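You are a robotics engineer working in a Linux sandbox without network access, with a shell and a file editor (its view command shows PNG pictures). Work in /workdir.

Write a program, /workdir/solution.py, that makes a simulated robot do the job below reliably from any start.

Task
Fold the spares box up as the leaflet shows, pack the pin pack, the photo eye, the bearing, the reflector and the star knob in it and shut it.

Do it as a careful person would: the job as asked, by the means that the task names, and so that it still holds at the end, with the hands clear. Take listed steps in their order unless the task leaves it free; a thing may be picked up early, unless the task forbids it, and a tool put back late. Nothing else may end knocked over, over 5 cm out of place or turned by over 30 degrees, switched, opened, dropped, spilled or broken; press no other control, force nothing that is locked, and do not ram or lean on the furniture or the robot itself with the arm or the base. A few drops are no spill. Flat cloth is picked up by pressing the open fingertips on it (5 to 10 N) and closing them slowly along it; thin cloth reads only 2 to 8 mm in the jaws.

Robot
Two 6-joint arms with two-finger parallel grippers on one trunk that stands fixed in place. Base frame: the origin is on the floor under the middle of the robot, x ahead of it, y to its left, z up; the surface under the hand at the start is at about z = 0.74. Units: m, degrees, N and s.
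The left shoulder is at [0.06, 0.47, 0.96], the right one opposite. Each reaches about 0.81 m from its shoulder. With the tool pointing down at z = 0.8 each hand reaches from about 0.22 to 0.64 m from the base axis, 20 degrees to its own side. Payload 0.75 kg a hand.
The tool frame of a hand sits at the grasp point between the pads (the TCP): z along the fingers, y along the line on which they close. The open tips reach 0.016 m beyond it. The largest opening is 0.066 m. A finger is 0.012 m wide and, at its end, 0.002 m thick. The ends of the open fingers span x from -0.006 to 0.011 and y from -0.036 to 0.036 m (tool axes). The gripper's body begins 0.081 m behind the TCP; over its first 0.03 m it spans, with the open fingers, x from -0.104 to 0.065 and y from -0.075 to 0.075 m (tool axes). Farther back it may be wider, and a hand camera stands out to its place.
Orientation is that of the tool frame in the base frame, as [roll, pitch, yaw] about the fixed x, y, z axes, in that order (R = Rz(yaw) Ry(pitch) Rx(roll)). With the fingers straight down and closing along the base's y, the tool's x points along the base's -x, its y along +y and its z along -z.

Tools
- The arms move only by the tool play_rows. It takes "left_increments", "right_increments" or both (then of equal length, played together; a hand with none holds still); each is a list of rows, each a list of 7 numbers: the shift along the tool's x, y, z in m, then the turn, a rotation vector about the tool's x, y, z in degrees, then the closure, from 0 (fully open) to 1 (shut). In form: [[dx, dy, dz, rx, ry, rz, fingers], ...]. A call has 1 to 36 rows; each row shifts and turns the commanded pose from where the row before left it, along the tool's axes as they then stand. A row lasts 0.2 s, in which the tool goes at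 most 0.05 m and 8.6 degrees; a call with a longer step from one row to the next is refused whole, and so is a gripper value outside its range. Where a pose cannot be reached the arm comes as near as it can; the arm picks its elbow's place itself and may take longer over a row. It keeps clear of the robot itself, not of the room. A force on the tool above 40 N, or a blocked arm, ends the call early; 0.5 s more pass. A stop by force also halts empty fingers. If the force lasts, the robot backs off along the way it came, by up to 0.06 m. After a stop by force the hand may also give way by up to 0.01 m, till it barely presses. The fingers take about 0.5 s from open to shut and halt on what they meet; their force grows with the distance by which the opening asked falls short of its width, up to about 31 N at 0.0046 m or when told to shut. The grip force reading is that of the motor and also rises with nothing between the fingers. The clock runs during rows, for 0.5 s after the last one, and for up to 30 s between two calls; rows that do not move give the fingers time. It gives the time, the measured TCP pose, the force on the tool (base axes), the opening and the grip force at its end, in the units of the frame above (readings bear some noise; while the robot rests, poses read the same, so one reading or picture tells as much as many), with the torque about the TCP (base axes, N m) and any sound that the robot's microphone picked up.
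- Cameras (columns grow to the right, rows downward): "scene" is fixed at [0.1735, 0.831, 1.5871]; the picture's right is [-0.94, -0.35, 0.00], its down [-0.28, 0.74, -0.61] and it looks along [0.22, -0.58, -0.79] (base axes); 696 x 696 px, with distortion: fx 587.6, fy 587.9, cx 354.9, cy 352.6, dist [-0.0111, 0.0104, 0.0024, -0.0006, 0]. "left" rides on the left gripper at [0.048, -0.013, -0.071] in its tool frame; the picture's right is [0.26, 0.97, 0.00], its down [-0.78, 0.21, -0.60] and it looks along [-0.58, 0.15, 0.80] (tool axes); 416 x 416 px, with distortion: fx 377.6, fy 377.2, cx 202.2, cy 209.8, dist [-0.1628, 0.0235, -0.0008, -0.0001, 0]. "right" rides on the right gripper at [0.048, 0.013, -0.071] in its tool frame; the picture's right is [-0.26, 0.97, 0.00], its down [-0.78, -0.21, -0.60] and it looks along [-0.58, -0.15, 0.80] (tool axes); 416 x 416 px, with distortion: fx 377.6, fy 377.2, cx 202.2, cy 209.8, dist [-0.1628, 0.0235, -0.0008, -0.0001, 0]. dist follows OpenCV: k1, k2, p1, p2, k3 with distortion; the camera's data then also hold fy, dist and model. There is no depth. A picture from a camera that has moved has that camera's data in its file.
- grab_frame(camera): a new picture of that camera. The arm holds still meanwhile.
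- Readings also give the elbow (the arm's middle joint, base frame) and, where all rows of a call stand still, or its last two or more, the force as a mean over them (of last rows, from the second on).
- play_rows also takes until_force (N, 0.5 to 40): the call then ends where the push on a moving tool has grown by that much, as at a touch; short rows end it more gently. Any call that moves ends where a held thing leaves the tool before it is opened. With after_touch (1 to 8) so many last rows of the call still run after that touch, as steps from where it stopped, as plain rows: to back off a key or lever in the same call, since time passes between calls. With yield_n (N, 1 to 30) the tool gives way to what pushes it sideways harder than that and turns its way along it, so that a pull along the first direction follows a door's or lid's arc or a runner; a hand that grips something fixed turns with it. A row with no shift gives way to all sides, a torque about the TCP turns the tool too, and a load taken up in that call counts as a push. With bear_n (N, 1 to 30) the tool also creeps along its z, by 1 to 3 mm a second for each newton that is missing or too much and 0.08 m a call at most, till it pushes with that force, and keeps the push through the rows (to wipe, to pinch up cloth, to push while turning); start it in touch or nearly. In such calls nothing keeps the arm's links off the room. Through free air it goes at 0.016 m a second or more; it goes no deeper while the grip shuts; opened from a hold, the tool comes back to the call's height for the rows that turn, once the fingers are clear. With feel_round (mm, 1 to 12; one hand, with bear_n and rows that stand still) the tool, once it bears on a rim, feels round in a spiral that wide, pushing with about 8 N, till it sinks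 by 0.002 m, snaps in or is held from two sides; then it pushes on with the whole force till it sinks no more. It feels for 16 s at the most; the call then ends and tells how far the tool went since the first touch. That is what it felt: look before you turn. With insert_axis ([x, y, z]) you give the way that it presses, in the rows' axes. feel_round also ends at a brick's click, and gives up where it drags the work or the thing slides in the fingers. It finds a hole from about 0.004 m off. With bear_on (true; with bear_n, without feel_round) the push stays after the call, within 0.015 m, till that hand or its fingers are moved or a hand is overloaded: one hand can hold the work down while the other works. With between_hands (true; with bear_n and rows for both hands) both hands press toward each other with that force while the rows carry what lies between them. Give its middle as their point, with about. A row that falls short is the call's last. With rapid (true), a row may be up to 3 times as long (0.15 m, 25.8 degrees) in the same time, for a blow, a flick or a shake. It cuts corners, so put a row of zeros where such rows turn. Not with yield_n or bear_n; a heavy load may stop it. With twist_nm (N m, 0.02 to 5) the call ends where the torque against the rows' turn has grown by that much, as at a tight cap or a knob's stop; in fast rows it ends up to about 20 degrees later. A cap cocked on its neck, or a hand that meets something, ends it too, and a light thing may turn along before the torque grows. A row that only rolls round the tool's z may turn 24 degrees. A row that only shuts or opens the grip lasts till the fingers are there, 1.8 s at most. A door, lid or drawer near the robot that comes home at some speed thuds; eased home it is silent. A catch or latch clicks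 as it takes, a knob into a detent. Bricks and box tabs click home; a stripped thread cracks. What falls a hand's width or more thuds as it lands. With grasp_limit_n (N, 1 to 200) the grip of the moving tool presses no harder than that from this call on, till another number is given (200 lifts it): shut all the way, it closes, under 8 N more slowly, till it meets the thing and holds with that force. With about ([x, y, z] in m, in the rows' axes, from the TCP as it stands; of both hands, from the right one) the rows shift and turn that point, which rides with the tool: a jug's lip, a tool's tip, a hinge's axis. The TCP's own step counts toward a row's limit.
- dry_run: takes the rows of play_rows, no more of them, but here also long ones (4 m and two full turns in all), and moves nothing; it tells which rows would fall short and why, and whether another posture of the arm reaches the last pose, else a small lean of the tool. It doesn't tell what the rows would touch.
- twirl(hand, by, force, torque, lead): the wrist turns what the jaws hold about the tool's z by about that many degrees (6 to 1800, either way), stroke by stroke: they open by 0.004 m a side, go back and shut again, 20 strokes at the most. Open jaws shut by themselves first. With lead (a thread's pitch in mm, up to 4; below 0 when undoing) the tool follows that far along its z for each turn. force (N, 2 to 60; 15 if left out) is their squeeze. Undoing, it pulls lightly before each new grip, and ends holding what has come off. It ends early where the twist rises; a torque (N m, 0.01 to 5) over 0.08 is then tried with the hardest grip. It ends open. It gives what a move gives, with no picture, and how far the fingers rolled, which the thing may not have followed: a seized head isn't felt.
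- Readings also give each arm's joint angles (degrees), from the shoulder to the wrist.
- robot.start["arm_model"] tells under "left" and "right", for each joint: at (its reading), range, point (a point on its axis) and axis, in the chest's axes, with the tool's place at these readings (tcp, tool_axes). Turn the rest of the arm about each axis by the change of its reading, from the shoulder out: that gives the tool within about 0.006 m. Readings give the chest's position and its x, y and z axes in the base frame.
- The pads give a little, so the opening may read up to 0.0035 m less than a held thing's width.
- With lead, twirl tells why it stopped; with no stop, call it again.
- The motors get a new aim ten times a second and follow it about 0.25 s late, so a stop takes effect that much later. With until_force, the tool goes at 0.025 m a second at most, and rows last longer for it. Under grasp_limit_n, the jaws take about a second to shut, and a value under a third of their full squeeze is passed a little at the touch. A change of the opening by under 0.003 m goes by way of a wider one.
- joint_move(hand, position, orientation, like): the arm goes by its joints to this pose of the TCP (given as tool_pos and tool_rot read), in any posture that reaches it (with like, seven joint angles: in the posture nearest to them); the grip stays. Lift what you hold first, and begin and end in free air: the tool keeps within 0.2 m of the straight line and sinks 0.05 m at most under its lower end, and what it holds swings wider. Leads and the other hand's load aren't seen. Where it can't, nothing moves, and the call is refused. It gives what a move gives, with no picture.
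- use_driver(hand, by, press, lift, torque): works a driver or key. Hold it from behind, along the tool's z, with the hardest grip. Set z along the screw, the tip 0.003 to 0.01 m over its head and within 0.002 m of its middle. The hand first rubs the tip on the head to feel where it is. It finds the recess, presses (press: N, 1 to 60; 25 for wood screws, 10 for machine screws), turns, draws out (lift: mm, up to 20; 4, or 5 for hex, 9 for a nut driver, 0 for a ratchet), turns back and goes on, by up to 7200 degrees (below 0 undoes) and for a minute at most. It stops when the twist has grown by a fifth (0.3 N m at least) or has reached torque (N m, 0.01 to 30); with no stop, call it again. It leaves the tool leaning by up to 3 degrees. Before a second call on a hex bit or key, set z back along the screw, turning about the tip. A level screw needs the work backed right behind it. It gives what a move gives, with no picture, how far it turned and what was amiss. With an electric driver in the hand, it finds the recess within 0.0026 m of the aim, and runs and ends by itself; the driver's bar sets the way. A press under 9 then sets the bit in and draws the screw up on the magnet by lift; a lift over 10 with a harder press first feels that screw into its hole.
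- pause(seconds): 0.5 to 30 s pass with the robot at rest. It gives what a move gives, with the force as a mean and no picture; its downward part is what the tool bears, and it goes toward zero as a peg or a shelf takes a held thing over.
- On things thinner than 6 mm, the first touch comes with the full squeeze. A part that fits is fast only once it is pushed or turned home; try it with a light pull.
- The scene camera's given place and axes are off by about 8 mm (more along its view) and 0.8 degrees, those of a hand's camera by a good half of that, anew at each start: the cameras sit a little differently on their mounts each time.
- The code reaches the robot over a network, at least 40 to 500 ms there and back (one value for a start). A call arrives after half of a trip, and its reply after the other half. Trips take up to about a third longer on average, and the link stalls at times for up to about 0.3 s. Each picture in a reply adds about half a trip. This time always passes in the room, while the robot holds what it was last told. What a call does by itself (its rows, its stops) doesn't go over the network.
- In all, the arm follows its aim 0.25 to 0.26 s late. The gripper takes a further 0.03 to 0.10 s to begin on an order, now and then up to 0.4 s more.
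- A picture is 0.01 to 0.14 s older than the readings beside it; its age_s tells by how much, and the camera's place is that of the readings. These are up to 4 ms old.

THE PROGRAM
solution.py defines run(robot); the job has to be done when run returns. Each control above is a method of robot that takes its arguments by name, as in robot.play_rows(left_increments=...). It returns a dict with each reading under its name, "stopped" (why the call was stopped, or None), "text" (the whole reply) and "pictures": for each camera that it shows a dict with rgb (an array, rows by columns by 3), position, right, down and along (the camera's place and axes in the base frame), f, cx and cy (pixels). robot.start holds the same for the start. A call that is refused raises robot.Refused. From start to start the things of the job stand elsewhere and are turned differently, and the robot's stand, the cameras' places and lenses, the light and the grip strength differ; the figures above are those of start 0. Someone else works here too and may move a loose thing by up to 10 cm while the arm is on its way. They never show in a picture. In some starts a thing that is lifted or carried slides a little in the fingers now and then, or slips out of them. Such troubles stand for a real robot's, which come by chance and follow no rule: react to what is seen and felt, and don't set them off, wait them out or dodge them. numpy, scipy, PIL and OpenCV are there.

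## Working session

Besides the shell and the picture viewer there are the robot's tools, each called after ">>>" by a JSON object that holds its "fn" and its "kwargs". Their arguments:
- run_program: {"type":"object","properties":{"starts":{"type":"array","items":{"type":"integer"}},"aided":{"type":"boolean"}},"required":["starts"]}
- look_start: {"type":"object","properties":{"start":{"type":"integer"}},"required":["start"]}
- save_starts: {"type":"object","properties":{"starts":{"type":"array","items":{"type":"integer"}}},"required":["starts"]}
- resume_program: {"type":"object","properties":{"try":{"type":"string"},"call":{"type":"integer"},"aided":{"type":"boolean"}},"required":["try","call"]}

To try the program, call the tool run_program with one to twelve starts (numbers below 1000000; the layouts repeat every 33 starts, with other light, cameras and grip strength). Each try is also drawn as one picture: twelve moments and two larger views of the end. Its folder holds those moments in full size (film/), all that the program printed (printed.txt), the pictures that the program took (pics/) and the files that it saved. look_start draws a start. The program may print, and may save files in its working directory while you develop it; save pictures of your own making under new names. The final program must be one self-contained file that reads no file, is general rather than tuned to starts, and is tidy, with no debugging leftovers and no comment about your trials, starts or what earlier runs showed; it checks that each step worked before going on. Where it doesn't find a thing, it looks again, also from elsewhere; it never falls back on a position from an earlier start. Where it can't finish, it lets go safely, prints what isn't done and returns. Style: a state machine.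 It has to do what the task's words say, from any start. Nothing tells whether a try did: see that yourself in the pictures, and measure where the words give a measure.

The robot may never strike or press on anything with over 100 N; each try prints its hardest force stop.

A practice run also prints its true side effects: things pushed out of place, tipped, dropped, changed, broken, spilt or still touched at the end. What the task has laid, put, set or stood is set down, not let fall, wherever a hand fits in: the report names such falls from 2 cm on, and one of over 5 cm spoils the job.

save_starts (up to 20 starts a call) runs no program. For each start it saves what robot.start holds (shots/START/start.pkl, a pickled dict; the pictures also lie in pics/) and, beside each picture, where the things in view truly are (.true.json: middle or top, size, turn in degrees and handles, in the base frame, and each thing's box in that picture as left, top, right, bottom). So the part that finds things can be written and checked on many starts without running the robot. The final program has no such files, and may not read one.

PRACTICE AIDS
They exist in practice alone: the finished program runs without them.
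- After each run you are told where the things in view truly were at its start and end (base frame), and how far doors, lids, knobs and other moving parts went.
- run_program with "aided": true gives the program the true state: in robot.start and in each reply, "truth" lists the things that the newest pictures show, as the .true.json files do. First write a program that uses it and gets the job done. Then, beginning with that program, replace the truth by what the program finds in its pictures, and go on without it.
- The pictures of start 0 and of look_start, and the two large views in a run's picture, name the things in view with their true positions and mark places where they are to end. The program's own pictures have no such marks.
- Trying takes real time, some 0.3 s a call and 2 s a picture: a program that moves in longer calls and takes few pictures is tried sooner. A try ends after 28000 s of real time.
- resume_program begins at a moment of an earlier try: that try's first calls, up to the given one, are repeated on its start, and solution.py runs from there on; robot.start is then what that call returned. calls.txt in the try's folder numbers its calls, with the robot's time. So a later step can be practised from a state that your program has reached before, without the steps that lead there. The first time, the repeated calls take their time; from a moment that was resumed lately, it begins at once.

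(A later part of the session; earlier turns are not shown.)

```bash
cd /workdir; cat lib/j_handle.py lib/f_fold.py
```

```text
# ---------------------------------------------------------------- moving parts and the box about

def peering(p, R):
    """The pose from which the hand camera has a gripping place in full view."""
    return p - 62 * R[:, 2] + 33 * R[:, 0], R


def grip_pose(part, place, yaw, pitch, roll=0):
    """The pose in which a part that lies at a place is held: pitched along the part, and rolled across it."""
    level = part.level + 5 * abs(sin(pitch)) + part.width / 2 * abs(sin(roll))
    return place + level * Z, rot(roll * heading(yaw)) @ tool(yaw, pitch, yaw)


def awkwardness(part, pitch):
    """How much margin it is worth to hold a part at the handiest pitch instead of this one."""
    return abs(pitch - 12) / (8 if part.period else 3)


Grip = namedtuple('Grip', 'merit hand yaw pitch roll')


class Handler(Bench):
    """Takes and sets down the parts, and carries the box."""

    # ---- parts

    @property
    def leeway(self):
        """How much tighter than usual a grip may be after repeated trouble."""
        return 3 * min(self.stuck, 3)

    def grips(self, part, box=None):
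        """The ways to grip a part where it lies beside the box, the best first."""
        cloud, found = self.obstacles(box=box, without=part), []
        rolls = [roll for roll in (0, -12, 12, -20, 20) if part.level + part.width * abs(sin(roll)) < part.height - 3]
        for hand in HANDS:
            outwards = bearing(part.p - SHOULDER[hand])
            yaws = part.yaw + vec(0, 180) if part.period else outwards + vec(0, -30, 30, -60, 60, -90, 90)
            for yaw, pitch, roll in product(yaws, (15, 5, 24, 33, 40, -15, -30), rolls if part.period else [0]):
                p, R = grip_pose(part, part.p, yaw, pitch, roll)
                margin = self.ease(hand, [(p, R), (p + 40 * Z, R), peering(p, R)], cloud, part.width + 24)
                if margin > 1 - self.leeway:
                    found.append(Grip(margin - awkwardness(part, pitch) - abs(roll) / 2 - abs(wrap(yaw - outwards)) / 60, hand, yaw, pitch, roll))
        return sorted(found, reverse=True)

    def take(self, part, grip):
        """Looks at a part from close by and lifts it. Tells whether it did; if the part lies otherwise, the grip needs planning anew."""
        hand, arm, expected, turned = grip.hand, self.arm[grip.hand], part.p, part.yaw
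        self.rest(OTHER[hand])
        self.travel(hand, *peering(*grip_pose(part, part.p, *grip[2:])), WIDEST)
        if not self.spot(part, self.picture(hand), 45):
            self.seek(part, hand)
            if np.linalg.norm(part.p - expected) > 12:
                return False
            self.travel(hand, *peering(*grip_pose(part, part.p, *grip[2:])), WIDEST)
            self.spot(part, self.picture(hand), 10, 0.2)
        turned = wrap(part.yaw - turned, 180) if part.period else 0
        p, R = grip_pose(part, part.p, grip.yaw + turned, grip.pitch, grip.roll)
        if (np.linalg.norm(part.p - expected) > 25 or abs(turned) > 20
                or min(room(hand, p + up * Z, R) for up in (0, 34)) < 0.5 or stoop(hand, p, R) < -1 - self.leeway):
            return False
        self.move(**{hand: [to(p + 34 * Z, R, min(WIDEST, part.width + (10 if part.packed else 24)))]}, stride=20, free=True)
        self.move(**{hand: [to(p + 6 * Z, R), to(p), to()]}, stride=9)
        if arm.pose[0][2] > p[2] + 6:
            raise Trouble(f'the fingers came down on the {part.name}')
        self.move(**{hand: [to(gap=0), to(), to(), to()]}, grip=20)
        if not (part.height if part.fallen or self.stuck > 1 else part.width) - 4 < arm.opening < part.width + 5:
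            raise Trouble(f'the {part.name} is not rightly in the fingers')
        arm.load, self.origin = part, (part.p, p, R)
        part.p = part.packed = None
        self.move(**{hand: [to(p + 22 * Z)]}, stride=8, free=True)
        if not arm.laden:
            raise Trouble(f'the {part.name} has slipped')
        return True

    def set_down(self, hand, place, p, R):
        """From just above a place: lowers the held part onto it, lets go and lifts the hand."""
        arm = self.arm[hand]
        part = arm.load
        if not arm.laden:
            raise Trouble(f'the {part.name} has slipped')
        self.move(**{hand: [to(p + 12 * Z, R)]}, stride=10, free=True)
        self.move(**{hand: [to(p - 1.5 * Z), to()]}, stride=3)
        if arm.pose[0][2] > p[2] + 15 and place is not self.origin[0]:
            raise Trouble(f'the {part.name} has come down on something')
        self.note(part, place, bearing(-R[:, 0]))
        arm.load, arm.gap = None, arm.opening
        self.move(**{hand: [to(gap=arm.opening + 9), to(), to(), to(p + 30 * Z)]}, stride=10)
        self.move(**{hand: [to(*raised(hand, p, R, 75))]}, free=True)

    def free_hand(self, hand):
        """Puts back what a hand holds and draws the hand back. Gives the part that has slipped from it, if one has."""
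        arm = self.arm[hand]
        if arm.laden:
            place, p, R = self.origin
            self.travel(hand, p + 25 * Z, R)
            self.set_down(hand, place, p, R)
        part, arm.load = arm.load, None
        if part:
            part.p, part.fallen = arm.pose[0] * (1, 1, 0), True
        self.withdraw(hand)
        return part

    def free_spots(self, part, hand, keep_out):
        """Places on the table for a part, lying along the line from the shoulder, the handiest first."""
        spots = Raster((self.table.near + 30, self.table.right + 30), (720, 620), 14).points.reshape(-1, 3)
        reach = np.linalg.norm((spots - SHOULDER[hand])[:, :2], axis=1)
        cost = np.maximum(reach - 480, 0) + 0.3 * np.linalg.norm(spots - part.p, axis=1)
        usable = (reach < 710) & (outside(keep_out, spots) > 36)
        others = self.obstacles(without=part)
        others = others[others[:, 2] < 60, :2]
        for spacing in (34, 24):
            for spot in spots[usable][cost[usable].argsort()]:
                yaw = bearing(spot - SHOULDER[hand])
                points = part.points(spot, yaw)
                if (self.table.margin(points).min() > 18 and outside(keep_out, points).min() > spacing - 6
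                        and np.linalg.norm(others[:, None] - points[:, :2], axis=2).min() > spacing):
                    yield spot, yaw

    def shift(self, part, keep_out, later, giver, taker):
        """The giver moves a part outside an outline, to where the taker can get it beside the later box; tells whether there was a way."""
        cloud, walls, wanted = self.obstacles(without=part), box_cloud(later), max(1, 6 - self.leeway)
        grips = sorted({grip.pitch: grip for grip in reversed(self.grips(part)) if grip.hand == giver}.values(), reverse=True)
        for spot, outwards in self.free_spots(part, taker, keep_out) if grips else ():
            again = ((grip_pose(part, spot, outwards, pitch), awkwardness(part, pitch)) for pitch in (15, 24, 33))
            if all(self.ease(taker, [pose, peering(*pose)], np.r_[cloud, walls], part.width + 24) < wanted + max(0, awkward - 2)
                   for pose, awkward in again):
                continue
            for change, grip, lying in product((0, -12, 12), grips, (outwards, outwards + 180)):
                p, R = grip_pose(part, spot, lying, grip.pitch + change)
                if grip.merit > grips[0].merit - 6 and self.ease(giver, [(p, R), (p + 40 * Z, R)], cloud, part.width + 12) > wanted:
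                    if self.take(part, grip):
                        self.travel(giver, p + 25 * Z, R, height=part.level + 36)
                        self.set_down(giver, spot, p, R)
                    return True
        return False

    def berth(self, part, lying, pitch):
        """A part's place in the box, and the pose that holds it there."""
        place = self.box.at(*part.berth, CARD)
        return place, *grip_pose(part, place, self.box.yaw + lying, pitch)

    def packing_plan(self, part):
        """The best grip with which a part can be put into its berth, with the hand's heading and pitch there."""
        cloud, plans, margins = self.obstacles(without=part), [], {}
        for hand, lying, pitch in product(HANDS, (90, -90), (15, 5, 21, -10)):
            _, p, R = self.berth(part, lying, pitch)
            margin = min(self.ease(hand, [(p, R)], cloud[cloud[:, 2] > 55], part.width + 5),
                         self.ease(hand, [(p + 65 * Z, R)], cloud, part.width, part))
            if margin > 0:
                margins[hand, lying, pitch] = margin - abs(wrap(lying - bearing(p - SHOULDER[hand]))) / 30
        for grip, ((hand, lying, pitch), margin) in product(self.grips(part), margins.items()):
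            if hand == grip.hand and abs(pitch - grip.pitch) <= 12 and abs(grip.roll) <= 12:
                plans.append((grip.merit + margin - abs(pitch - grip.pitch) / 4, grip, lying, pitch))
        return max(plans)[1:] if plans else None

    def stow(self, part, grip, lying, pitch):
        """Puts a part into its berth, and looks how it lies there."""
        hand = grip.hand
        if not self.take(part, grip):
            return
        _, p, R = self.berth(part, lying, pitch)
        self.travel(hand, p + 60 * Z, R, height=p[2] + 60)
        self.look(hand, 'scene', shift=4)
        place, p, R = self.berth(part, lying, pitch)
        self.move(**{hand: [to(p + 52 * Z, R)]}, free=True)
        self.set_down(hand, place, p, R)
        self.travel(hand, *peering(part.p + 45 * Z, R), WIDEST)
        if not self.spot(part, self.look(hand, shift=4), 35, 0.15):
            part.fallen = True
            self.seek(part, hand)

    # ---- the box

    def courses(self, goal, cloud):
        """Runs of boxes from where the box stands to a goal that keep it clear of things and of the robot, the plainest first."""
        def spare(b):
            x = (b.p + points @ b.R.T)[:, 0]
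            return vec(outside(outline, b.local(low)).min(), x[points[:, 2] > 12].min() - PLATFORM_EDGE, (x.min() - 80) / 2)
        box = self.box
        points, low = box.local(box_cloud(box)), cloud[cloud[:, 2] < 60]
        start, end = (np.r_[b.at(0, 60)[:2], b.yaw] for b in (box, goal))
        outline, found = hull_of(points), []
        wanted = np.minimum(15, spare(box) - 2)
        turns = [turn for turn in wrap(goal.yaw - box.yaw) + vec(0, -360, 360) if abs(turn) < 250]
        for via, turn in product([None, *product((370, 410, 330, 450), (200, 280, 360, 440, 120))], turns):
            end[2] = start[2] + turn
            keys = [start, end] if via is None else [start, np.r_[via, start[2]], np.r_[via, end[2]], end]
            stands = np.concatenate([np.linspace(a, b, int(max(np.linalg.norm((b - a)[:2]) / 30, abs(b - a)[2] / 8)) + 2)[1:]
                                     for a, b in zip(keys, keys[1:])])
            boxes = [Box(vec(x, y, 0) - rot(yaw * Z) @ vec(0, 60, 0), rot(yaw * Z), box.fold) for x, y, yaw in stands]
            found.append((min(0, *((spare(b) - wanted).min() for b in boxes)), boxes))
        return sorted(found, key=lambda f: -f[0])

    def carry(self, goal):
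        """Pinches a side that stands up and carries the box by it."""
        cloud, plans = self.obstacles(box=False), []
        holds = [(sign, mark, hand, yaw, pitch) for hand in HANDS for pitch in (0, -15, 15, -30) for yaw in (-90, 90)
                 for sign, mark in ((-1, '-'), (1, '+')) if self.box.fold['side' + mark] > 60]

        def pinch(box, sign, mark, hand, yaw, pitch):
            fold = box.fold['side' + mark]
            fold += np.clip(91 - fold, 0, 6)
            return (box.at(sign * (86.5 + 22 * cos(fold)), 45, CARD / 2 + 22 * sin(fold)),
                    box.R @ tool(yaw, sign * (fold - 90), 0) @ rot(pitch * Y))
        for (lack, boxes), hold in product(self.courses(goal, cloud), holds):
            plans.append((lack + self.ease(hold[2], [pinch(b, *hold) for b in [self.box] + boxes], cloud, 30), boxes, hold))
            if plans[-1][0] > 7:
                break
        margin, boxes, hold = max(plans, key=lambda plan: plan[0])
        if margin < -10:
            raise Trouble('there is no way to carry the box')
        hand = hold[2]
        self.rest(OTHER[hand])
        p, R = pinch(self.box, *hold)
        self.travel(hand, p - 55 * R[:, 2], R, WIDEST)
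        self.look(hand, shift=4)
        p, R = pinch(self.box, *hold)
        self.move(**{hand: [to(p - 35 * R[:, 2], R, 30), to(p)]}, stride=10, free=True)
        self.move(**{hand: [to(gap=0), to(), to()]}, grip=200)
        if not 0.7 < self.arm[hand].opening < 6:
            raise Trouble('the side of the box is not in the fingers')
        path = [pinch(b, *hold) for b in [self.box] + boxes]
        self.move(**{hand: [to(p + 4 * Z, R) for p, R in path] + [to(*path[-1])]}, stride=16, turn=4.5, holding=True)
        self.belief.expect_box(goal.p, goal.yaw)
        p, R = path[-1]
        self.move(**{hand: [to(gap=30), to(), to(), to(p - 55 * R[:, 2])]}, stride=15, free=True)
        self.look(hand, 'scene', shift=8)

    def back_off(self, part):
        """Carries the box a little way, to where it leaves the hands most room at a part."""
        cloud = self.obstacles(box=False)
        places = [Box(self.box.p + 70 * heading(a), self.box.R, self.box.fold) for a in range(0, 360, 45)]
        places = [box for box in places if self.table.margin(box.p) > 70 and self.courses(box, cloud)[0][0] > -3]
        if places:
            self.carry(max(places, key=lambda box: max((grip.merit for grip in self.grips(part, box)), default=-99)))

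    def drag(self, p):
        """Slides the flat blank under a fingertip."""
        cloud, plans = self.obstacles(box=False), []
        start = self.box.at(0, 55, CARD)
        end = start + p - self.box.p
        for hand, lean in product(HANDS, (0, 15, 30)):
            outwards = bearing(start - SHOULDER[hand])
            R = tool(outwards, lean, outwards)
            plans.append((self.ease(hand, [(start, R), (start + 50 * Z, R), (end, R)], cloud, 0) - lean / 10, hand, lean, R))
        _, hand, _, R = max(plans, key=lambda plan: plan[0])
        self.rest(OTHER[hand])
        self.travel(hand, start + 50 * Z, R, 0)
        self.move(**{hand: [to(start), to(push=-8 * Z), to(end), to(), to(push=0)]}, stride=8)
        self.belief.expect_box(self.box.p + (self.arm[hand].pose[0] - start))
        self.move(**{hand: [to(end + 70 * Z)]}, free=True)
        self.look(hand, 'scene', shift=12)

    def hold(self, hand, y, lean, force):
        """Presses the base down with the shut fingers of one hand, which leans away to its own side."""
        if self.arm[hand].push.any():
            return
        R = tool(0, lean, 90 * MIRROR[hand])
        self.rest(OTHER[hand])
        self.travel(hand, self.box.at(0, y, 75), self.box.R @ R, WIDEST)
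        self.look(hand, 'scene', shift=4)
        self.move(**{hand: [to(gap=0), to(), to(self.box.at(0, y, CARD + 5), self.box.R @ R)]}, stride=14, free=True, grip=200)
        self.move(**{hand: [to(self.box.at(0, y, CARD)), to(push=-force * Z)]}, stride=4)

    def let_go(self, hand):
        arm = self.arm[hand]
        if arm.push.any():
            self.move(**{hand: [to(push=0), to(arm.p + 75 * Z)]}, stride=15, free=True)


# ---------------------------------------------------------------- folding a flap that lies on the table, with one hand

class Crease:
    """The upright plane across a crease whose parent panel lies on the table: u points outwards, z up.

    The inner finger stands on the parent and the outer finger works the flap. Roll swings the tips outwards.
    """

    def __init__(self, box, hand, name, along, pitch, lifted):
        self.hand, self.name, self.along, self.pitch, self.lifted = hand, name, along, pitch, lifted
        self.follow(box)
        facing = bearing(self.origin - SHOULDER[hand])
        self.side = 1 if abs(wrap(self.heading - 90 - facing)) < 90 else -1

    def follow(self, box):
        """Takes place and fold from the box. The inner wall and the narrow wall top before it count as one flap.

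        Small folds are hard to see, so they go by whether the flap has been felt to lift.
        """
        parent, at, out, _ = PANELS['top' if self.name == 'inner' else self.name]
        self.length = (np.subtract(PANELS[self.name][3], at) @ out).max()
        self.fold = box.fold[self.name] if box.fold[self.name] > (20 if self.lifted else 30) else 10.0 * self.lifted
        self.origin = box.on(parent, *(at + self.along * vec(-out[1], out[0]))) * (1, 1, 0)
        self.heading = bearing(box.R @ vec(*out, 0))

    def point(self, u, z):
        return self.origin + u * heading(self.heading) + z * Z

    def axes(self, roll):
        return tool(self.heading - 90 * self.side, roll, self.heading) @ rot(self.pitch * max(0, roll) / 42 * Y)

    def force(self, inwards, down):
        return -inwards * heading(self.heading) - down * Z

    def inner(self, u, z, roll, width, gap=None, push=None):
        """The waypoint that puts the inner finger's tip at (u, z)."""
        tip = self.point(u + width / 2 * cos(roll), z + width / 2 * sin(roll))
        return to(tip, self.axes(roll), width if gap is None else gap, push)

    def skin(self, fold):
        """(u, z) of the edge of the flap's outer face."""
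        return vec(self.length * cos(fold) + CARD / 2 * sin(fold), CARD / 2 + self.length * sin(fold) - CARD / 2 * cos(fold))

    def stance(self, most):
        """How far inside the crease the inner finger can stand with the outer one just clear of the flap."""
        return min(WIDEST - 2.5 - self.skin(self.fold)[0], most)

    def contact(self, inside, fold, roll):
        """The gap at which the outer finger meets the flap, and how far above its tip the flap's edge then is."""
        u, z = self.skin(fold) + (inside, -CARD)
        width, depth = u * cos(roll) + z * sin(roll), z * cos(roll) - u * sin(roll)
        if fold - roll > 90:
            width = (inside * sin(fold) + CARD / 2) / sin(fold - roll)
        return width, depth

    def rolling(self, inside, fold, roll, rolls):
        """The folds that the flap passes when its edge sticks to the rolling outer finger."""
        folds = np.arange(0.0, 135, 0.25)
        depth = self.contact(inside, fold, roll)[1]
        return [folds[np.argmin([abs(self.contact(inside, f, r)[1] - depth) for f in folds])] for r in rolls]
```

```bash
cd /workdir; cat lib/c_see.py lib/d_est.py; cat lib/x_dev.py; cat dev/e92.py
```

```text
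# ---------------------------------------------------------------- pictures

def sample(image, uv):
    uv = np.asarray(uv, np.float32)
    flat = uv.reshape(len(uv), -1, 2)
    return cv2.remap(image, flat[..., 0], flat[..., 1], cv2.INTER_LINEAR, borderMode=cv2.BORDER_REPLICATE).reshape(
        uv.shape[:-1] + image.shape[2:])


def disc(radius):
    return cv2.getStructuringElement(cv2.MORPH_ELLIPSE, (2 * radius + 1,) * 2)


class View:
    """A picture freed of distortion, with its camera's place p and axes R (columns: right, down, along)."""

    def __init__(self, camera, picture):
        self.camera = camera
        self.focal = vec(picture['f'], picture.get('fy', picture['f']))
        self.centre = vec(picture['cx'], picture['cy'])
        K = np.array([[self.focal[0], 0, self.centre[0]], [0, self.focal[1], self.centre[1]], [0, 0, 1]])
        self.rgb = cv2.undistort(np.ascontiguousarray(picture['rgb']), K, np.array(picture.get('dist', [0] * 5), float))
        self.size = len(self.rgb)
        u, _, vt = np.linalg.svd(np.array([picture['right'], picture['down'], picture['along']]).T)
        self.p, self.R = from_metres(picture['position']), u @ vt
        self.soft = cv2.GaussianBlur(self.rgb.astype(np.float32), (0, 0), 0.7)
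        red, blue = self.soft[..., 0], self.soft[..., 2]
        self.tan = (red - blue) / (red + blue + 120)
        self.shade = -0.15 * np.log(red + 10)
        dark = ((self.soft.max(2) < 75) & (self.tan < 0.08)).astype(np.uint8)
        thick = 2 if camera == 'scene' else 5
        self.hidden = cv2.dilate(cv2.morphologyEx(dark, cv2.MORPH_OPEN, disc(thick)), disc(thick)).astype(np.float32)
        self.arms = np.zeros_like(self.hidden)

    def project(self, points):
        local = (np.asarray(points) - self.p) @ self.R
        return local[..., :2] / np.maximum(local[..., 2:], 1) * self.focal + self.centre

    def rays(self, uv):
        plane = (np.asarray(uv, float) - self.centre) / self.focal
        return np.concatenate([plane, np.ones_like(plane[..., :1])], -1) @ self.R.T

    def at_height(self, uv, z):
        rays = self.rays(uv)
        return self.p + rays * ((z - self.p[2]) / rays[..., 2:])

    def inside(self, uv, margin=0):
        return np.all((uv > margin) & (uv < self.size - 1 - margin), -1)


# ---------------------------------------------------------------- fitting the box to pictures

TABS = [[(s * 32, -178.5), (s * 61.5, -178.5), (s * 64, -175), (s * 30, -175)][::s] for s in (1, -1)]
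SLOTS = [[(s * 29, -75.3), (s * 29, -71.3), (s * 64.7, -71.3), (s * 64.7, -75.3)][::s] for s in (1, -1)]
SHEETS = [(name, PANELS[name][3]) for name in NAMES] + [('inner', tab) for tab in TABS]


def sides_of(outline):
    """Starting corners, directions, lengths and outward normals of an anticlockwise outline."""
    corners = np.array(outline, float)
    along = np.roll(corners, -1, 0) - corners
    length = np.linalg.norm(along, axis=1)
    along /= length[:, None]
    return corners, along, length, along[:, ::-1] * (1, -1)


def within(outline, xy, margin=0.0):
    corners, _, _, out = sides_of(outline)
    return np.all(xy @ out.T - (corners * out).sum(1) < margin, -1)


def rim_points(spacing=3.0):
    """Points along all panel borders in the flat blank: panel, place, outward normal and whether it is a cut edge."""
    rows = []
    for name, outline in SHEETS + [('base', slot) for slot in SLOTS]:
        for corner, along, length, out in zip(*sides_of(outline)):
            count = int((length - 2) / spacing + 1)
            for t in (np.arange(count) + 0.5) / count * (length - 2) + 1:
                rows.append((NAMES.index(name), *(corner + t * along), *out))
    rows = np.array(rows)
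    beyond = rows[:, 1:3] + 0.5 * rows[:, 3:5]
    joined = np.any([within(outline, beyond) for _, outline in SHEETS], 0)
    cut = ~joined | np.any([within(slot[::-1], beyond) for slot in SLOTS], 0)
    return rows[:, 0].astype(int), np.c_[rows[:, 1:3], 0 * cut], np.c_[rows[:, 3:5], 0 * cut], cut


RIM_PANEL, RIM_POINT, RIM_OUT, RIM_CUT = rim_points()
CARRIES = np.array([[crease in carried_by(name) for crease in CREASES] for name in NAMES])


def card_depth(frames, view, uv):
    """How far along each pixel's ray the first card face lies, and that face's panel (-1 for none)."""
    rays = view.rays(uv)
    depth, panel = np.full(len(uv), np.inf), np.full(len(uv), -1)
    for name, outline in SHEETS:
        R, t = frames[name]
        eye, way = (view.p - t) @ R, rays @ R
        reach = (np.sign(eye[2]) * CARD / 2 - eye[2]) / (way[:, 2] + 1e-9)
        xy = eye[:2] + way[:, :2] * reach[:, None]
        hit = (reach > 0) & (reach < depth) & within(outline, xy, 0.01)
        if name == 'base':
            hit &= ~np.any([within(slot[::-1], xy) for slot in SLOTS], 0)
        depth[hit], panel[hit] = reach[hit], NAMES.index(name)
    return depth, panel


def silhouette(box, view):
    """The pixels that the box covers."""
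    uv = np.stack(np.meshgrid(*[np.arange(0, view.size, 4)] * 2), -1)
    covered = card_depth(box.frames(), view, uv.reshape(-1, 2) + 1.5)[1].reshape(uv.shape[:2]) >= 0
    return cv2.resize(covered.astype(np.float32), view.hidden.shape, interpolation=cv2.INTER_NEAREST)


def stray_card(box, view):
    """The area of card that shows near the box but outside it."""
    uv = np.stack(np.meshgrid(*[np.arange(0, view.size, 4)] * 2), -1) + 1.5
    ground = view.at_height(uv, 20)
    stray = (sample(view.tan, uv) > 0.1) & (sample(view.hidden, uv) < 0.5) & (np.linalg.norm(ground - box.at(0, 60), axis=2) < 300)
    stray[stray.copy()] = card_depth(box.frames(), view, uv[stray])[1] < 0
    patches = cv2.morphologyEx(stray.astype(np.uint8), cv2.MORPH_OPEN, np.ones([2 if view.camera == 'scene' else 4] * 2, np.uint8))
    return (patches * (4 * np.linalg.norm(ground - view.p, axis=2) / view.focal[0]) ** 2).sum()


Rim = namedtuple('Rim', 'points uv across panel shaded')


def visible_rim(box, view):
    """The border points that this view should show: place, pixel, outward pixel normal and panel.

    Most are where tan card ends. At the shaded ones a steep, dark panel ends before level, bright card.
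    """
    frames = box.frames()
    turns, shifts = (np.array([frames[name][k] for name in NAMES]) for k in (0, 1))
    R, t = turns[RIM_PANEL], shifts[RIM_PANEL]
    middle, out, normal = t + np.einsum('nij,nj->ni', R, RIM_POINT), np.einsum('nij,nj->ni', R, RIM_OUT), R[:, :, 2]
    face = normal * np.sign(((view.p - middle) * normal).sum(1))[:, None]
    points = middle + face * CARD / 2
    uv = view.project(points)
    depth = (points - view.p) @ view.R[:, 2]
    along = view.project(points + np.cross(normal, out)) - uv
    across = along[:, ::-1] * (1, -1) / (np.linalg.norm(along, axis=1)[:, None] + 1e-9)
    spread = ((view.project(points + out) - uv) * across).sum(1)
    across *= np.sign(spread)[:, None]
    edge_width = ((view.project(points - face * CARD) - uv) * across).sum(1)
    keep = view.inside(uv, 3) & (depth > 30) & (np.abs(spread) > 0.08)
    points, uv, across, panel, depth, face, edge_width, cut = (
        values[keep] for values in (points, uv, across, RIM_PANEL, depth, face, edge_width, RIM_CUT))
    seen = (card_depth(frames, view, uv - 0.5 * across)[1] == panel) & (card_depth(frames, view, uv - 2.5 * across)[1] >= 0)
    behind, backdrop = card_depth(frames, view, uv + (1.5 + np.maximum(edge_width, 0))[:, None] * across)
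    clear = np.isinf(behind) & np.isinf(card_depth(frames, view, uv + 0.5 * across)[0])
    shaded = (backdrop >= 0) & (behind > depth + 6) & (face[:, 2] < 0.4) & (np.abs(turns[backdrop, 2, 2]) > 0.8)
    points[shaded & (edge_width > 0)] -= CARD * face[shaded & (edge_width > 0)]
    keep = seen & (clear | shaded | (cut & (edge_width > 1.5) & (behind > depth + 1.5)))
    return Rim(points[keep], view.project(points[keep]), across[keep], panel[keep], shaded[keep])


def find_borders(view, rim, reach):
    """For each expected border the offset at which the card really ends; also whether it was found or is hidden."""
    uv, reach = rim.uv, np.broadcast_to(reach, len(rim.uv))[:, None]
    steps = np.arange(-np.ceil(reach.max()) - 1.5, reach.max() + 1.6, 0.5)
    line = uv[:, None] + steps[:, None] * rim.across[:, None]
    level = np.where(rim.shaded[:, None], sample(view.shade, line), sample(view.tan, line))
    drop = level[:, :-4] - level[:, 4:]
    steps, line = steps[2:-2], line[:, 2:-2]
    peak = (drop[:, 1:-1] >= drop[:, :-2]) & (drop[:, 1:-1] > drop[:, 2:]) & (drop[:, 1:-1] > 0.035)
    peak &= (sample(view.hidden, line[:, 1:-1]) < 0.5) & view.inside(line[:, 1:-1], 2) & (np.abs(steps[1:-1]) <= reach)
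    score = peak * np.minimum(drop[:, 1:-1], 0.1) * np.exp(-(steps[1:-1] / reach) ** 2 * 2)
    best = score.argmax(1) + 1
    a, b, c = (drop[np.arange(len(uv)), best + k] for k in (-1, 0, 1))
    offset = steps[best] + 0.25 * (a - c) / np.minimum(a - 2 * b + c, -1e-6)
    return offset, score.max(1) > 0, sample(view.hidden, uv) > 0.5


def pixel_slopes(view, points, across):
    """Pixels along each normal for one millimetre of each point's shift."""
    local = (points - view.p) @ view.R
    weighted = across * view.focal
    return np.c_[weighted, -(weighted * local[:, :2]).sum(1) / local[:, 2]] / local[:, 2:] @ view.R.T


def rigid_columns(slopes, points, pivot):
    return np.c_[slopes, np.radians(np.cross(points - pivot, slopes))]


def box_cloud(box):
    """Points along all the borders of the box's panels and across the lid."""
    frames = box.frames()
    R, t = (np.array([frames[name][k] for name in NAMES])[RIM_PANEL[::4]] for k in (0, 1))
    lid = np.array(list(product(range(-60, 61, 20), range(140, 261, 20), [0]))) @ frames['lid'][0].T + frames['lid'][1]
    return np.r_[t + np.einsum('nij,nj->ni', R, RIM_POINT[::4]), lid]


def hull_of(points):
    return cv2.convexHull(points[:, :2].astype(np.float32))[:, 0].astype(float)


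def outside(hull, points):
    """How far points lie outside an anticlockwise convex outline, seen from above."""
    corners, _, _, out = sides_of(hull)
    return (points[..., :2] @ out.T - (corners * out).sum(1)).max(-1)


# ---------------------------------------------------------------- what is known of the arms, the cameras and the box

OFFSET = {'left': slice(0, 6), 'right': slice(18, 24)}
PLAY = {'left': slice(6, 12), 'right': slice(24, 30)}
MOUNT = {'left': slice(12, 18), 'right': slice(30, 36), 'scene': slice(36, 42)}
STAND, FOLDS = slice(42, 48), slice(48, 62)
OFFSET_SPREAD, PLAY_SPREAD = vec(0.8, 0.4, 0.5, 2.5, 1.5, 2), vec(0.08, 0.08, 0.1, 0.25, 0.25, 0.2)


def read_pose(readings, hand):
    R = Rotation.from_euler('xyz', readings[hand + '_tool_rot'], degrees=True).as_matrix()
    return from_metres(readings[hand + '_tool_pos']) + TIP_BEYOND_TCP * R[:, 2], R


class Belief:
    """A Kalman filter over the joints' offsets and play, the cameras' mounts, the box's place and its creases."""

    def __init__(self, start):
        arm = np.r_[OFFSET_SPREAD, PLAY_SPREAD, 2.7, 2.7, 2.7, 0.4, 0.4, 0.4]
        self.x = np.zeros(FOLDS.stop)
        self.P = np.diag(np.r_[arm, arm, 7, 7, 9, 0.7, 0.7, 0.7, 10, 10, 0.1, 0.05, 0.05, 3, np.full(len(CREASES), 0.2)] ** 2)
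        self.matched, self.missed, self.merit = np.zeros(len(NAMES)), np.zeros(len(NAMES)), 0
        self.seat, self.fingertips, self.locked = {}, {hand: [] for hand in HANDS}, {}
        for hand in HANDS:
            p, R = read_pose(start, hand)
            view = View(hand, start['pictures'][hand])
            self.seat[hand] = (view.p - p) @ R, R.T @ view.R
            along_view, shift = 7 * view.R[:, 2] @ R, slice(MOUNT[hand].start, MOUNT[hand].start + 3)
            self.P[shift, shift] += np.outer(along_view, along_view)
            self.fit_fingertips(self.adopt(view))

    def copy(self):
        twin = copy.copy(self)
        twin.x, twin.P = self.x.copy(), self.P.copy()
        return twin

    @property
    def box(self):
        stand = self.x[STAND]
        return Box(stand[:3], rot(stand[3:] * (1, 1, 0)) @ rot(stand[5] * Z), dict(zip(CREASES, self.x[FOLDS])))

    def offsets(self, hand):
        return self.x[OFFSET[hand]] + self.x[PLAY[hand]]

    def reset(self, where, mean, spread):
        self.x[where] = mean
        self.P[where, :] = self.P[:, where] = 0
        index = np.arange(len(self.x))[where]
        self.P[index, index] = np.square(spread)

    def expect_box(self, p=None, yaw=None, shift=5.0, turn=2.0, tilt=0.3):
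        """The box may have moved: take it to stand about here, on the table."""
        p = self.box.p if p is None else p
        yaw = self.x[STAND][5] if yaw is None else yaw
        self.reset(STAND, [p[0], p[1], 0, 0, 0, yaw], [shift, shift, 0.1 + tilt, tilt, tilt, turn])

    def expect_fold(self, name, angle=None, spread=5.0):
        index = FOLDS.start + CREASES.index(name)
        self.reset(index, self.x[index] if angle is None else angle, spread)

    def loosen_folds(self, spread):
        """Creases that have been bent creep a little, unless the box's tabs lock them."""
        index = FOLDS.start + np.flatnonzero(np.abs(self.x[FOLDS]) > 3)
        self.P[index, index] += spread ** 2
        for name, angle in self.locked.items():
            self.expect_fold(name, angle, 1)

    def agreement(self, crease=None):
        """The share of the expected borders that the last fit found, of the whole box or beyond a crease."""
        panels = slice(None) if crease is None else CARRIES[:, CREASES.index(crease)]
        return self.matched[panels].sum() / (self.matched[panels].sum() + self.missed[panels].sum() + 5)

    def adopt(self, view):
        """Notes the joint readings behind a new picture."""
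        view.given = view.p, view.R
        if view.camera in HANDS:
            at, axes = self.seat[view.camera]
            R = view.R @ axes.T
            view.joints = inverse(view.camera, view.p - R @ at, R)
            self.reset(PLAY[view.camera], 0, PLAY_SPREAD)
        self.place(view)
        return view

    def place(self, view):
        """Puts a view's camera where it is believed to have been."""
        mount = self.x[MOUNT[view.camera]]
        if view.camera == 'scene':
            view.p, view.R = view.given[0] + mount[:3], rot(mount[3:]) @ view.given[1]
        else:
            at, axes = self.seat[view.camera]
            view.chain = chain(view.camera, view.joints + self.offsets(view.camera))
            p, R = view.chain[2:]
            view.p, view.R = p + R @ (at + mount[:3]), R @ rot(mount[3:]) @ axes

    def camera_columns(self, view, points, slopes, on_hand=False):
        """How the state moves fixed points (or points that ride on the hand) across a picture."""
        J = np.zeros((len(points), len(self.x)))
        mount = -rigid_columns(slopes, points, view.p)
        if view.camera in HANDS:
            pivots, axes, _, R = view.chain
            mount = np.c_[mount[:, :3] @ R, mount[:, 3:] @ R]
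            if not on_hand:
                turns = np.radians(np.cross(points[:, None] - pivots, slopes[:, None]))
< truncated lines 308-319 >
... PANELS[name]
            turn = np.radians(np.cross(points - t - R @ vec(*at, 0), slopes)) @ R @ vec(out[1], -out[0], 0)
            J[:, FOLDS.start + k] = turn * CARRIES[panel, k]
        return J

    def observe(self, J, miss, spread):
        gain = self.P @ J.T @ np.linalg.inv(J @ self.P @ J.T + np.eye(len(J)) * spread ** 2)
        self.x += gain @ miss
        self.P -= gain @ J @ self.P

    def fit_fingertips(self, view):
        """Finds the camera's shift on its mount from the corners of the wide open fingertips.

        Dark things behind them can mislead, so a sighting only counts where an earlier one saw the corners too.
        """
        p, R = view.chain[2:]
        m = -MIRROR[view.camera]
        corners = np.array([p + R @ vec(7.5, side * m * (WIDEST / 2 + 1), 0) for side in (-1, 1)])
        window = np.stack(np.meshgrid(*[np.arange(-55, 55, 0.5)] * 2), -1)
        misses = []
        for uv, way in zip(view.project(corners), (unit((0.8 * m, -0.6)), unit((-0.15 * m, -1)))):
            light = sample(view.soft.sum(2), window + uv)
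            _, labels, stats, _ = cv2.connectedComponentsWithStats((light < np.percentile(light, [3, 60]).mean()).astype(np.uint8))
            if len(stats) < 2:
                return
            finger = window[labels == 1 + stats[1:, cv2.CC_STAT_AREA].argmax()]
            misses.append(finger[finger @ way > (finger @ way).max() - 0.4].mean(0))
        miss, seen, earlier = np.ravel(misses), view.project(corners) + misses, self.fingertips[view.camera]
        confirmed = np.abs(miss).max() < 53 and any(np.abs(seen - other).max() < 1.5 for other in earlier)
        earlier.append(seen)
        points, across = np.repeat(corners, 2, 0), np.tile(np.eye(2), (2, 1))
        J = self.camera_columns(view, points, pixel_slopes(view, points, across), on_hand=True)
        if confirmed and miss @ np.linalg.solve(J @ self.P @ J.T + np.eye(4) * 6, miss) < 22:
            self.observe(J, miss, 2.0)
            self.place(view)

    def take_in(self, view, seen):
        """Takes in a rough sighting: the box as it seems to stand in this view."""
        spots = [(x, y) for x in (-70, 70) for y in (-70, 70)]
        aim = self.box.local(view.at_height(view.centre, 0))
        points, apparent = (np.repeat([box.at(aim[0] + x, aim[1] + y) for x, y in spots], 2, 0) for box in (self.box, seen))
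        across = np.tile(np.eye(2), (len(spots), 1))
        miss = ((view.project(apparent) - view.project(points)) * across).sum(1)
        self.observe(self.rim_columns(view, points, across, np.zeros(len(points), int)), miss, 14.0)
        self.place(view)

    def fit(self, views, widest=40):
        """Fits the box's borders to the views, and counts by panel the border points that match and that do not."""
        prior, weight = self.x.copy(), np.linalg.inv(self.P)
        self.matched, self.missed, self.merit = np.zeros(len(NAMES)), np.zeros(len(NAMES)), -np.inf
        for limit in [r for r in (40, 30, 20, 14, 9, 6, 4) if r <= widest] + [3, 3]:
            borders = [border for view in views if (border := self.borders(view, limit))]
            if not borders:
                self.x = prior
                return self
            J, miss, reach, found, hidden, panel = map(np.concatenate, zip(*borders))
            scale, step = np.maximum(reach / 5, 0.7), np.zeros(len(prior))
            for soften in (3, 2, 1, 1):
                w = found / (1 + ((miss - J @ step) / (soften * scale)) ** 2) / (3 * scale) ** 2
                H = J.T @ (J * w[:, None]) + weight
                step = np.linalg.solve(H, J.T @ (w * miss) - weight @ (self.x - prior))
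            self.x += step
        self.P = np.linalg.inv(H)
        good = found & (np.abs(miss - J @ step) < 1.5)
        self.matched, self.missed = (np.bincount(panel[which], minlength=len(NAMES)) for which in (good, ~good & ~hidden))
        self.merit = self.matched.sum() - self.missed.sum() - sum(stray_card(self.box, view) for view in views) / 30
        return self

    def scan(self, views, name, angles):
        """The one of some angles of a crease at which most borders fall near real ones, with all else as it is."""
        def merit(angle):
            total = 0
            for view in views:
                rim = visible_rim(box.but({name: angle}), view)
                if len(rim.uv):
                    reach = np.maximum(2.5 * view.focal[0] / np.linalg.norm(rim.points - view.p, axis=1), 2)
                    _, found, hidden = find_borders(view, rim, reach)
                    total += found.sum() - (~found & ~hidden).sum() / 2
            return total
        box = self.box
        for view in views:
            self.place(view)
        return max(angles, key=merit)

    def borders(self, view, limit):
        self.place(view)
        rim = visible_rim(self.box, view)
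        if len(rim.uv) == 0:
            return None
        J = self.rim_columns(view, rim.points, rim.across, rim.panel)
        reach = np.clip(2.5 * np.sqrt(((J @ self.P) * J).sum(1)), 3, limit)
        offset, found, hidden = find_borders(view, rim, reach)
        return J, offset * found, reach, found, hidden, rim.panel


import pickle, sys, time, traceback
ASSIST=False
LIMIT={'roll_front':3,'crease_lid':20,'fold_back_ears':6,'raise_back':6,'pack':14}; SKIP=set()
np.set_printoptions(precision=1,suppress=True,linewidth=200)
TN={'left side':'side-','right side':'side+','left front ear':'front ear-','right front ear':'front ear+','left back ear':'back ear-','right back ear':'back ear+','front wall':'front','wall top':'top','inner wall':'inner','back wall':'back','lid':'lid','left lid wing':'wing-','right lid wing':'wing+','lid flap':'flap'}
PARTN=('pin pack','photo eye','bearing','reflector','star knob')
KINDS=('Belief','Arm','Table','Part','Job')
def freeze(o,memo):
    if type(o).__name__ in KINDS:
        if id(o) not in memo:
            memo[id(o)]=d={'__kind':type(o).__name__}
            d.update({k:freeze(v,memo) for k,v in o.__dict__.items() if k not in('robot','readings')})
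        return memo[id(o)]
    if type(o) is dict: return {k:freeze(v,memo) for k,v in o.items()}
    if type(o) in(list,tuple): return type(o)(freeze(v,memo) for v in o)
    return o
def thaw(o,memo):
    if type(o) is dict and '__kind' in o:
        if id(o) not in memo:
            C=globals()[o['__kind']]; memo[id(o)]=x=C.__new__(C)
            x.__dict__.update({k:thaw(v,memo) for k,v in o.items() if k!='__kind'})
        return memo[id(o)]
    if type(o) is dict: return {k:thaw(v,memo) for k,v in o.items()}
    if type(o) in(list,tuple): return type(o)(thaw(v,memo) for v in o)
    return o
def slim(r): return {k:v for k,v in r.items() if k not in('pictures','truth','arm_model')}
LOG=open('log.txt','w')
def say(*a,loud=False):
    print(*a,file=LOG,flush=True)
    if loud: _print(*a)
_print=print
class Spy:
    def __init__(s,robot): s.r=robot; s.start=robot.start; s.Refused=robot.Refused; s.log=[]; s.parts={}; s.last=robot.start; s.fold=dict.fromkeys(CREASES,0.0); s.box=None; s.n=0; s.note(robot.start); s.job=None; s.seen={}; s.calls=[]
    def note(s,r):
        for t in r.get('truth',[]):
            if t['name'] in PARTN: s.parts[t['name']]=t
            if t['name']=='spares box': s.box=t
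            elif t['name'][11:] in TN: s.fold[TN[t['name'][11:]]]=t['now']; getattr(s,'seen',{})[TN[t['name'][11:]]]=s.n
    def __getattr__(s,name):
        if name=='seen': raise AttributeError
        def call(**kw):
            r=getattr(s.r,name)(**kw); s.n+=1
            if name=='grab_frame':
                s.note(r); c=kw['camera']; pic=dict(r['pictures'][c]); pic['png']=cv2.imencode('.png',pic.pop('rgb'))[1].tobytes()
                s.log.append(dict(tag=s.job.state,cam=c,pic=pic,n=s.n,last=slim(s.last),truth={t['name']:t for t in r.get('truth',[])},fold=dict(s.fold),belief=freeze(s.job.belief.copy(),{}),unsure=dict(s.job.unsure),worked=dict(s.job.worked)))
            else:
                s.last=r; fr=sys._getframe(1); names=[]
                while fr and len(names)<4: names.append(fr.f_code.co_name); fr=fr.f_back
                s.calls.append(dict(n=s.n,who=names,kw=kw,r=slim(r),cmd={h:(a.p,a.R,a.gap,a.push) for h,a in s.job.arm.items()},off={h:s.job.belief.offsets(h) for h in HANDS},box=(s.job.box.p,s.job.box.R)))
                for l in r['text'].split('\n'):
                    if l and not l.startswith(('time:','left_','right_','chest','stops so')) and 'joints allow' not in l: say(f'   MSG#{s.n}',l[:130])
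            return r
        return call
def truth_line(g):
    s=g.robot; b=g.box
    if not s.box: return ''
    d=from_metres(s.box['centre'])-b.p
    return f"err{d[:2]} {wrap(s.box['yaw']-b.yaw):.1f} "+' '.join(f'{k}={b.fold[k]:.0f}({a:.0f})' for k,a in s.fold.items() if abs(a-b.fold[k])>3.5 and s.seen.get(k,-9)>s.n-3)
def spy_on(C,name,after=None,before=None):
    f=getattr(C,name)
    def g(self,*a,**k):
        if before: before(self,*a,**k)
        r=f(self,*a,**k)
        if after: after(self,r,*a,**k)
        return r
    setattr(C,name,g)
def believed(g,belief,views):
    say(f"  #{g.robot.n} look {'+'.join(v.camera[0] for v in views)} {belief.matched.sum()}/{belief.missed.sum()} {truth_line(g)}",' '.join(f'->{k}={belief.box.fold[k]:.0f}' for k in g._u))
def assist(g):
    s=g.robot
    for k,a in s.fold.items():
        if s.seen.get(k,-9)>s.n-2 and abs(a-g.box.fold[k])>15:
            say(f'  WRONG {k} {g.box.fold[k]:.0f}->{a:.0f}')
            if ASSIST: g.belief.expect_fold(k,a,2)
spy_on(Bench,'believe',after=lambda g,r,b,v:(believed(g,b,v),assist(g)),before=lambda g,b,v:setattr(g,'_u',[k for o in g.unsure.values() for k in o[0]]))
def fitted(g,r,*a,**k):
    if r.agreement()<0.55: say(f'  #{g.robot.n} poor fit {r.matched.sum()}/{r.missed.sum()}')
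spy_on(Bench,'best_fit',after=fitted)
for nm in ('stow','take'): spy_on(Handler,nm,before=lambda g,*a,nm=nm:say(f' #{g.robot.n} {nm}',a[0].name,a[0].p[:2],*([a[1].hand,np.array(a[1][2:]),*a[2:]] if nm!='shift' else [])))
for nm in ('carry','drag'): spy_on(Handler,nm,before=lambda g,a,nm=nm:say(f' #{g.robot.n} {nm} from',g.box.p[:2],round(g.box.yaw),'to',getattr(a,'p',a)[:2]))
spy_on(Folder,'work',before=lambda g,c,*a:say(f' #{g.robot.n} work {c.name} {c.fold:.0f} along{c.along} pitch{c.pitch} at',g.box.p[:2],round(g.box.yaw)))
for nm in ('turn_ear','sweep','roll','straddle_front','lift_lid','push_up','lean_lid','tuck'): spy_on(Folder,nm,before=lambda g,*a,nm=nm:say(f' #{g.robot.n} {nm}',*a))
spy_on(Rig,'insist',after=lambda g,r,h,*a:say('   insist',h,r,g.arm[h].push))
def spotted(g,r,p,view,reach,*a):
    s=SPY[0]; t=s.parts.get(p.name)
    if view.camera!='scene' or not r or not t or np.linalg.norm((from_metres(t['centre'])-p.p)[:2])>12: say(f'   spot {p.name} {view.camera[0]} {r}',*([p.p[:2],'err',(from_metres(t['centre'])-p.p)[:2],round(wrap(t['yaw']-p.yaw,180)) if p.period else '',f"z{t['centre'][2]*1000-740:.0f} tilt{t['tilt']}"] if t and p.p is not None else []))
spy_on(Bench,'spot',after=spotted)
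SPY=[]
def print(*a,**k):
    if k: return _print(*a,**k)
    say(f'#{SPY[0].n}',*[str(x).replace('Trouble while ','').split('; the comm')[0][:110] for x in a],loud=True)
def stepping(g):
    s=g.robot
    pickle.dump(dict(job=freeze(g,{}),readings=slim(g.readings),n=s.n,fold=s.fold,box=s.box,parts=s.parts),open(f'ck_{s.n}.pkl','wb'))
    tag='recover' if g.shaken else g.state
    if tag!=getattr(s,'tag_'): say(f"#{s.n} t={g.readings['time']:.0f} [{time.time()-T0:.0f}s cpu {time.process_time()-C0:.0f}] {tag}",loud=False); s.tag_=tag
    if not g.shaken and g.visits[g.state]>=LIMIT.get(g.state,99) and g.state in SKIP:
        say(f'#{s.n} SKIP {g.state}',loud=True); g.state=list(g.STATES)[list(g.STATES).index(g.state)+1]
        for h in HANDS: g.let_go(h)
    if STOP and g.state==STOP and not g.shaken: raise KeyboardInterrupt
spy_on(Job,'step',before=stepping)
def run(robot):
    global T0,C0
    T0=time.time(); C0=time.process_time(); spy=Spy(robot); spy.tag_=None; SPY[:]=[spy]
    if RESUME:
        import base64; st=min((pickle.loads(base64.b64decode(r)) for r in RESUME.split()),key=lambda st:abs(st['readings']['time']-robot.start['time'])/100+np.linalg.norm(np.subtract(st['readings']['left_tool_pos'],robot.start['left_tool_pos']))+np.linalg.norm(np.subtract(st['readings']['right_tool_pos'],robot.start['right_tool_pos']))); say('resumed',st['n'],st['readings']['time'],robot.start['time']); g=thaw(st['job'],{}); g.robot=spy; g.readings=st['readings']; spy.fold,spy.box,spy.n,spy.parts=st['fold'],st['box'],st['n'],st['parts']
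        for old,new in zip(g.parts,spare_parts()): old.__dict__.update({k:v for k,v in new.__dict__.items() if k not in('p','yaw','packed','fallen')})
    else: g=Job(spy)
    spy.job=g
    import os; say('cwd',os.getcwd(),sys.argv)
    if 'variant' in globals(): say('variant',variant(g),loud=True)
    try: main(g) if 'main' in globals() else g.run()
    except KeyboardInterrupt: pass
    except Exception: say(traceback.format_exc()[-1500:],loud=True)
    finally:
        say(f"END #{spy.n} t={g.readings['time']:.0f} real {time.time()-T0:.0f}s cpu {time.process_time()-C0:.0f}s",g.state,dict(g.visits),loud=True)
        pickle.dump(spy.log,open('log.pkl','wb')); pickle.dump(spy.calls,open('calls.pkl','wb'))

def slow_stroke(self, crease, inside, roll, peak):
    hand, fold = crease.hand, crease.fold
    end = roll + 27 * crease.length / 63
    rolls = np.linspace(roll, end, V.get('n',10)+1)[1:]
    width, grip = crease.contact(inside, fold, roll)[0], V.get('grip',12.5)
    gap = crease.contact(inside, crease.rolling(inside, fold, roll, rolls)[-1], end)[0] - 10
    arm=self.arm[hand]; out=[]
    def rep():
        self.picture('left')
        p,R=arm.pose; h=heading(crease.heading)
        r=np.degrees(np.arcsin(R[:,2]@h)); u=self.inner_finger(crease); f=self.robot.fold[crease.name]; z=p[2]-arm.opening/2*sin(r)
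        tip=vec(u+(arm.opening+1.5)*cos(r),z+(arm.opening+1.5)*sin(r)-1.5)
        depth=1.5-(tip@vec(-sin(f),cos(f)))
        out.append(f"f{f:.1f} r{r:.1f} d{depth:.1f} u{u:.1f} q{arm.squeeze:.0f}")
    self.move(**{hand: [crease.inner(-inside, CARD, roll, width, gap), to(), to()]}, grip=grip)
    rep()
    inside += np.clip(self.arm[hand].opening + 1.5 - width, -3, 3)
    for f, r in zip(crease.rolling(inside, fold, roll, rolls), rolls):
        self.move(**{hand: [crease.inner(-inside, CARD, r, crease.contact(inside, f, r)[0] - 1.5, gap, crease.force(min(3, (r + 3) / 4), PIN_FORCE))]},grip=grip)
        rep()
        if arm.squeeze<2: break
    say(crease.name,V,' | '.join(out),loud=True)
Folder.stroke=slow_stroke
VS=eval(open('/workdir/tmp/vs.txt').read())
V={}
def main(g):
    import os
    k=0
    while os.path.exists(f'/tmp/var_{k}'): k+=1
    open(f'/tmp/var_{k}','w')
    for name,v in VS[k]:
        V.clear(); V.update(v)
        m,c=g.plan_crease('left',name,g.box)
        if m>0: g.work(c)
```

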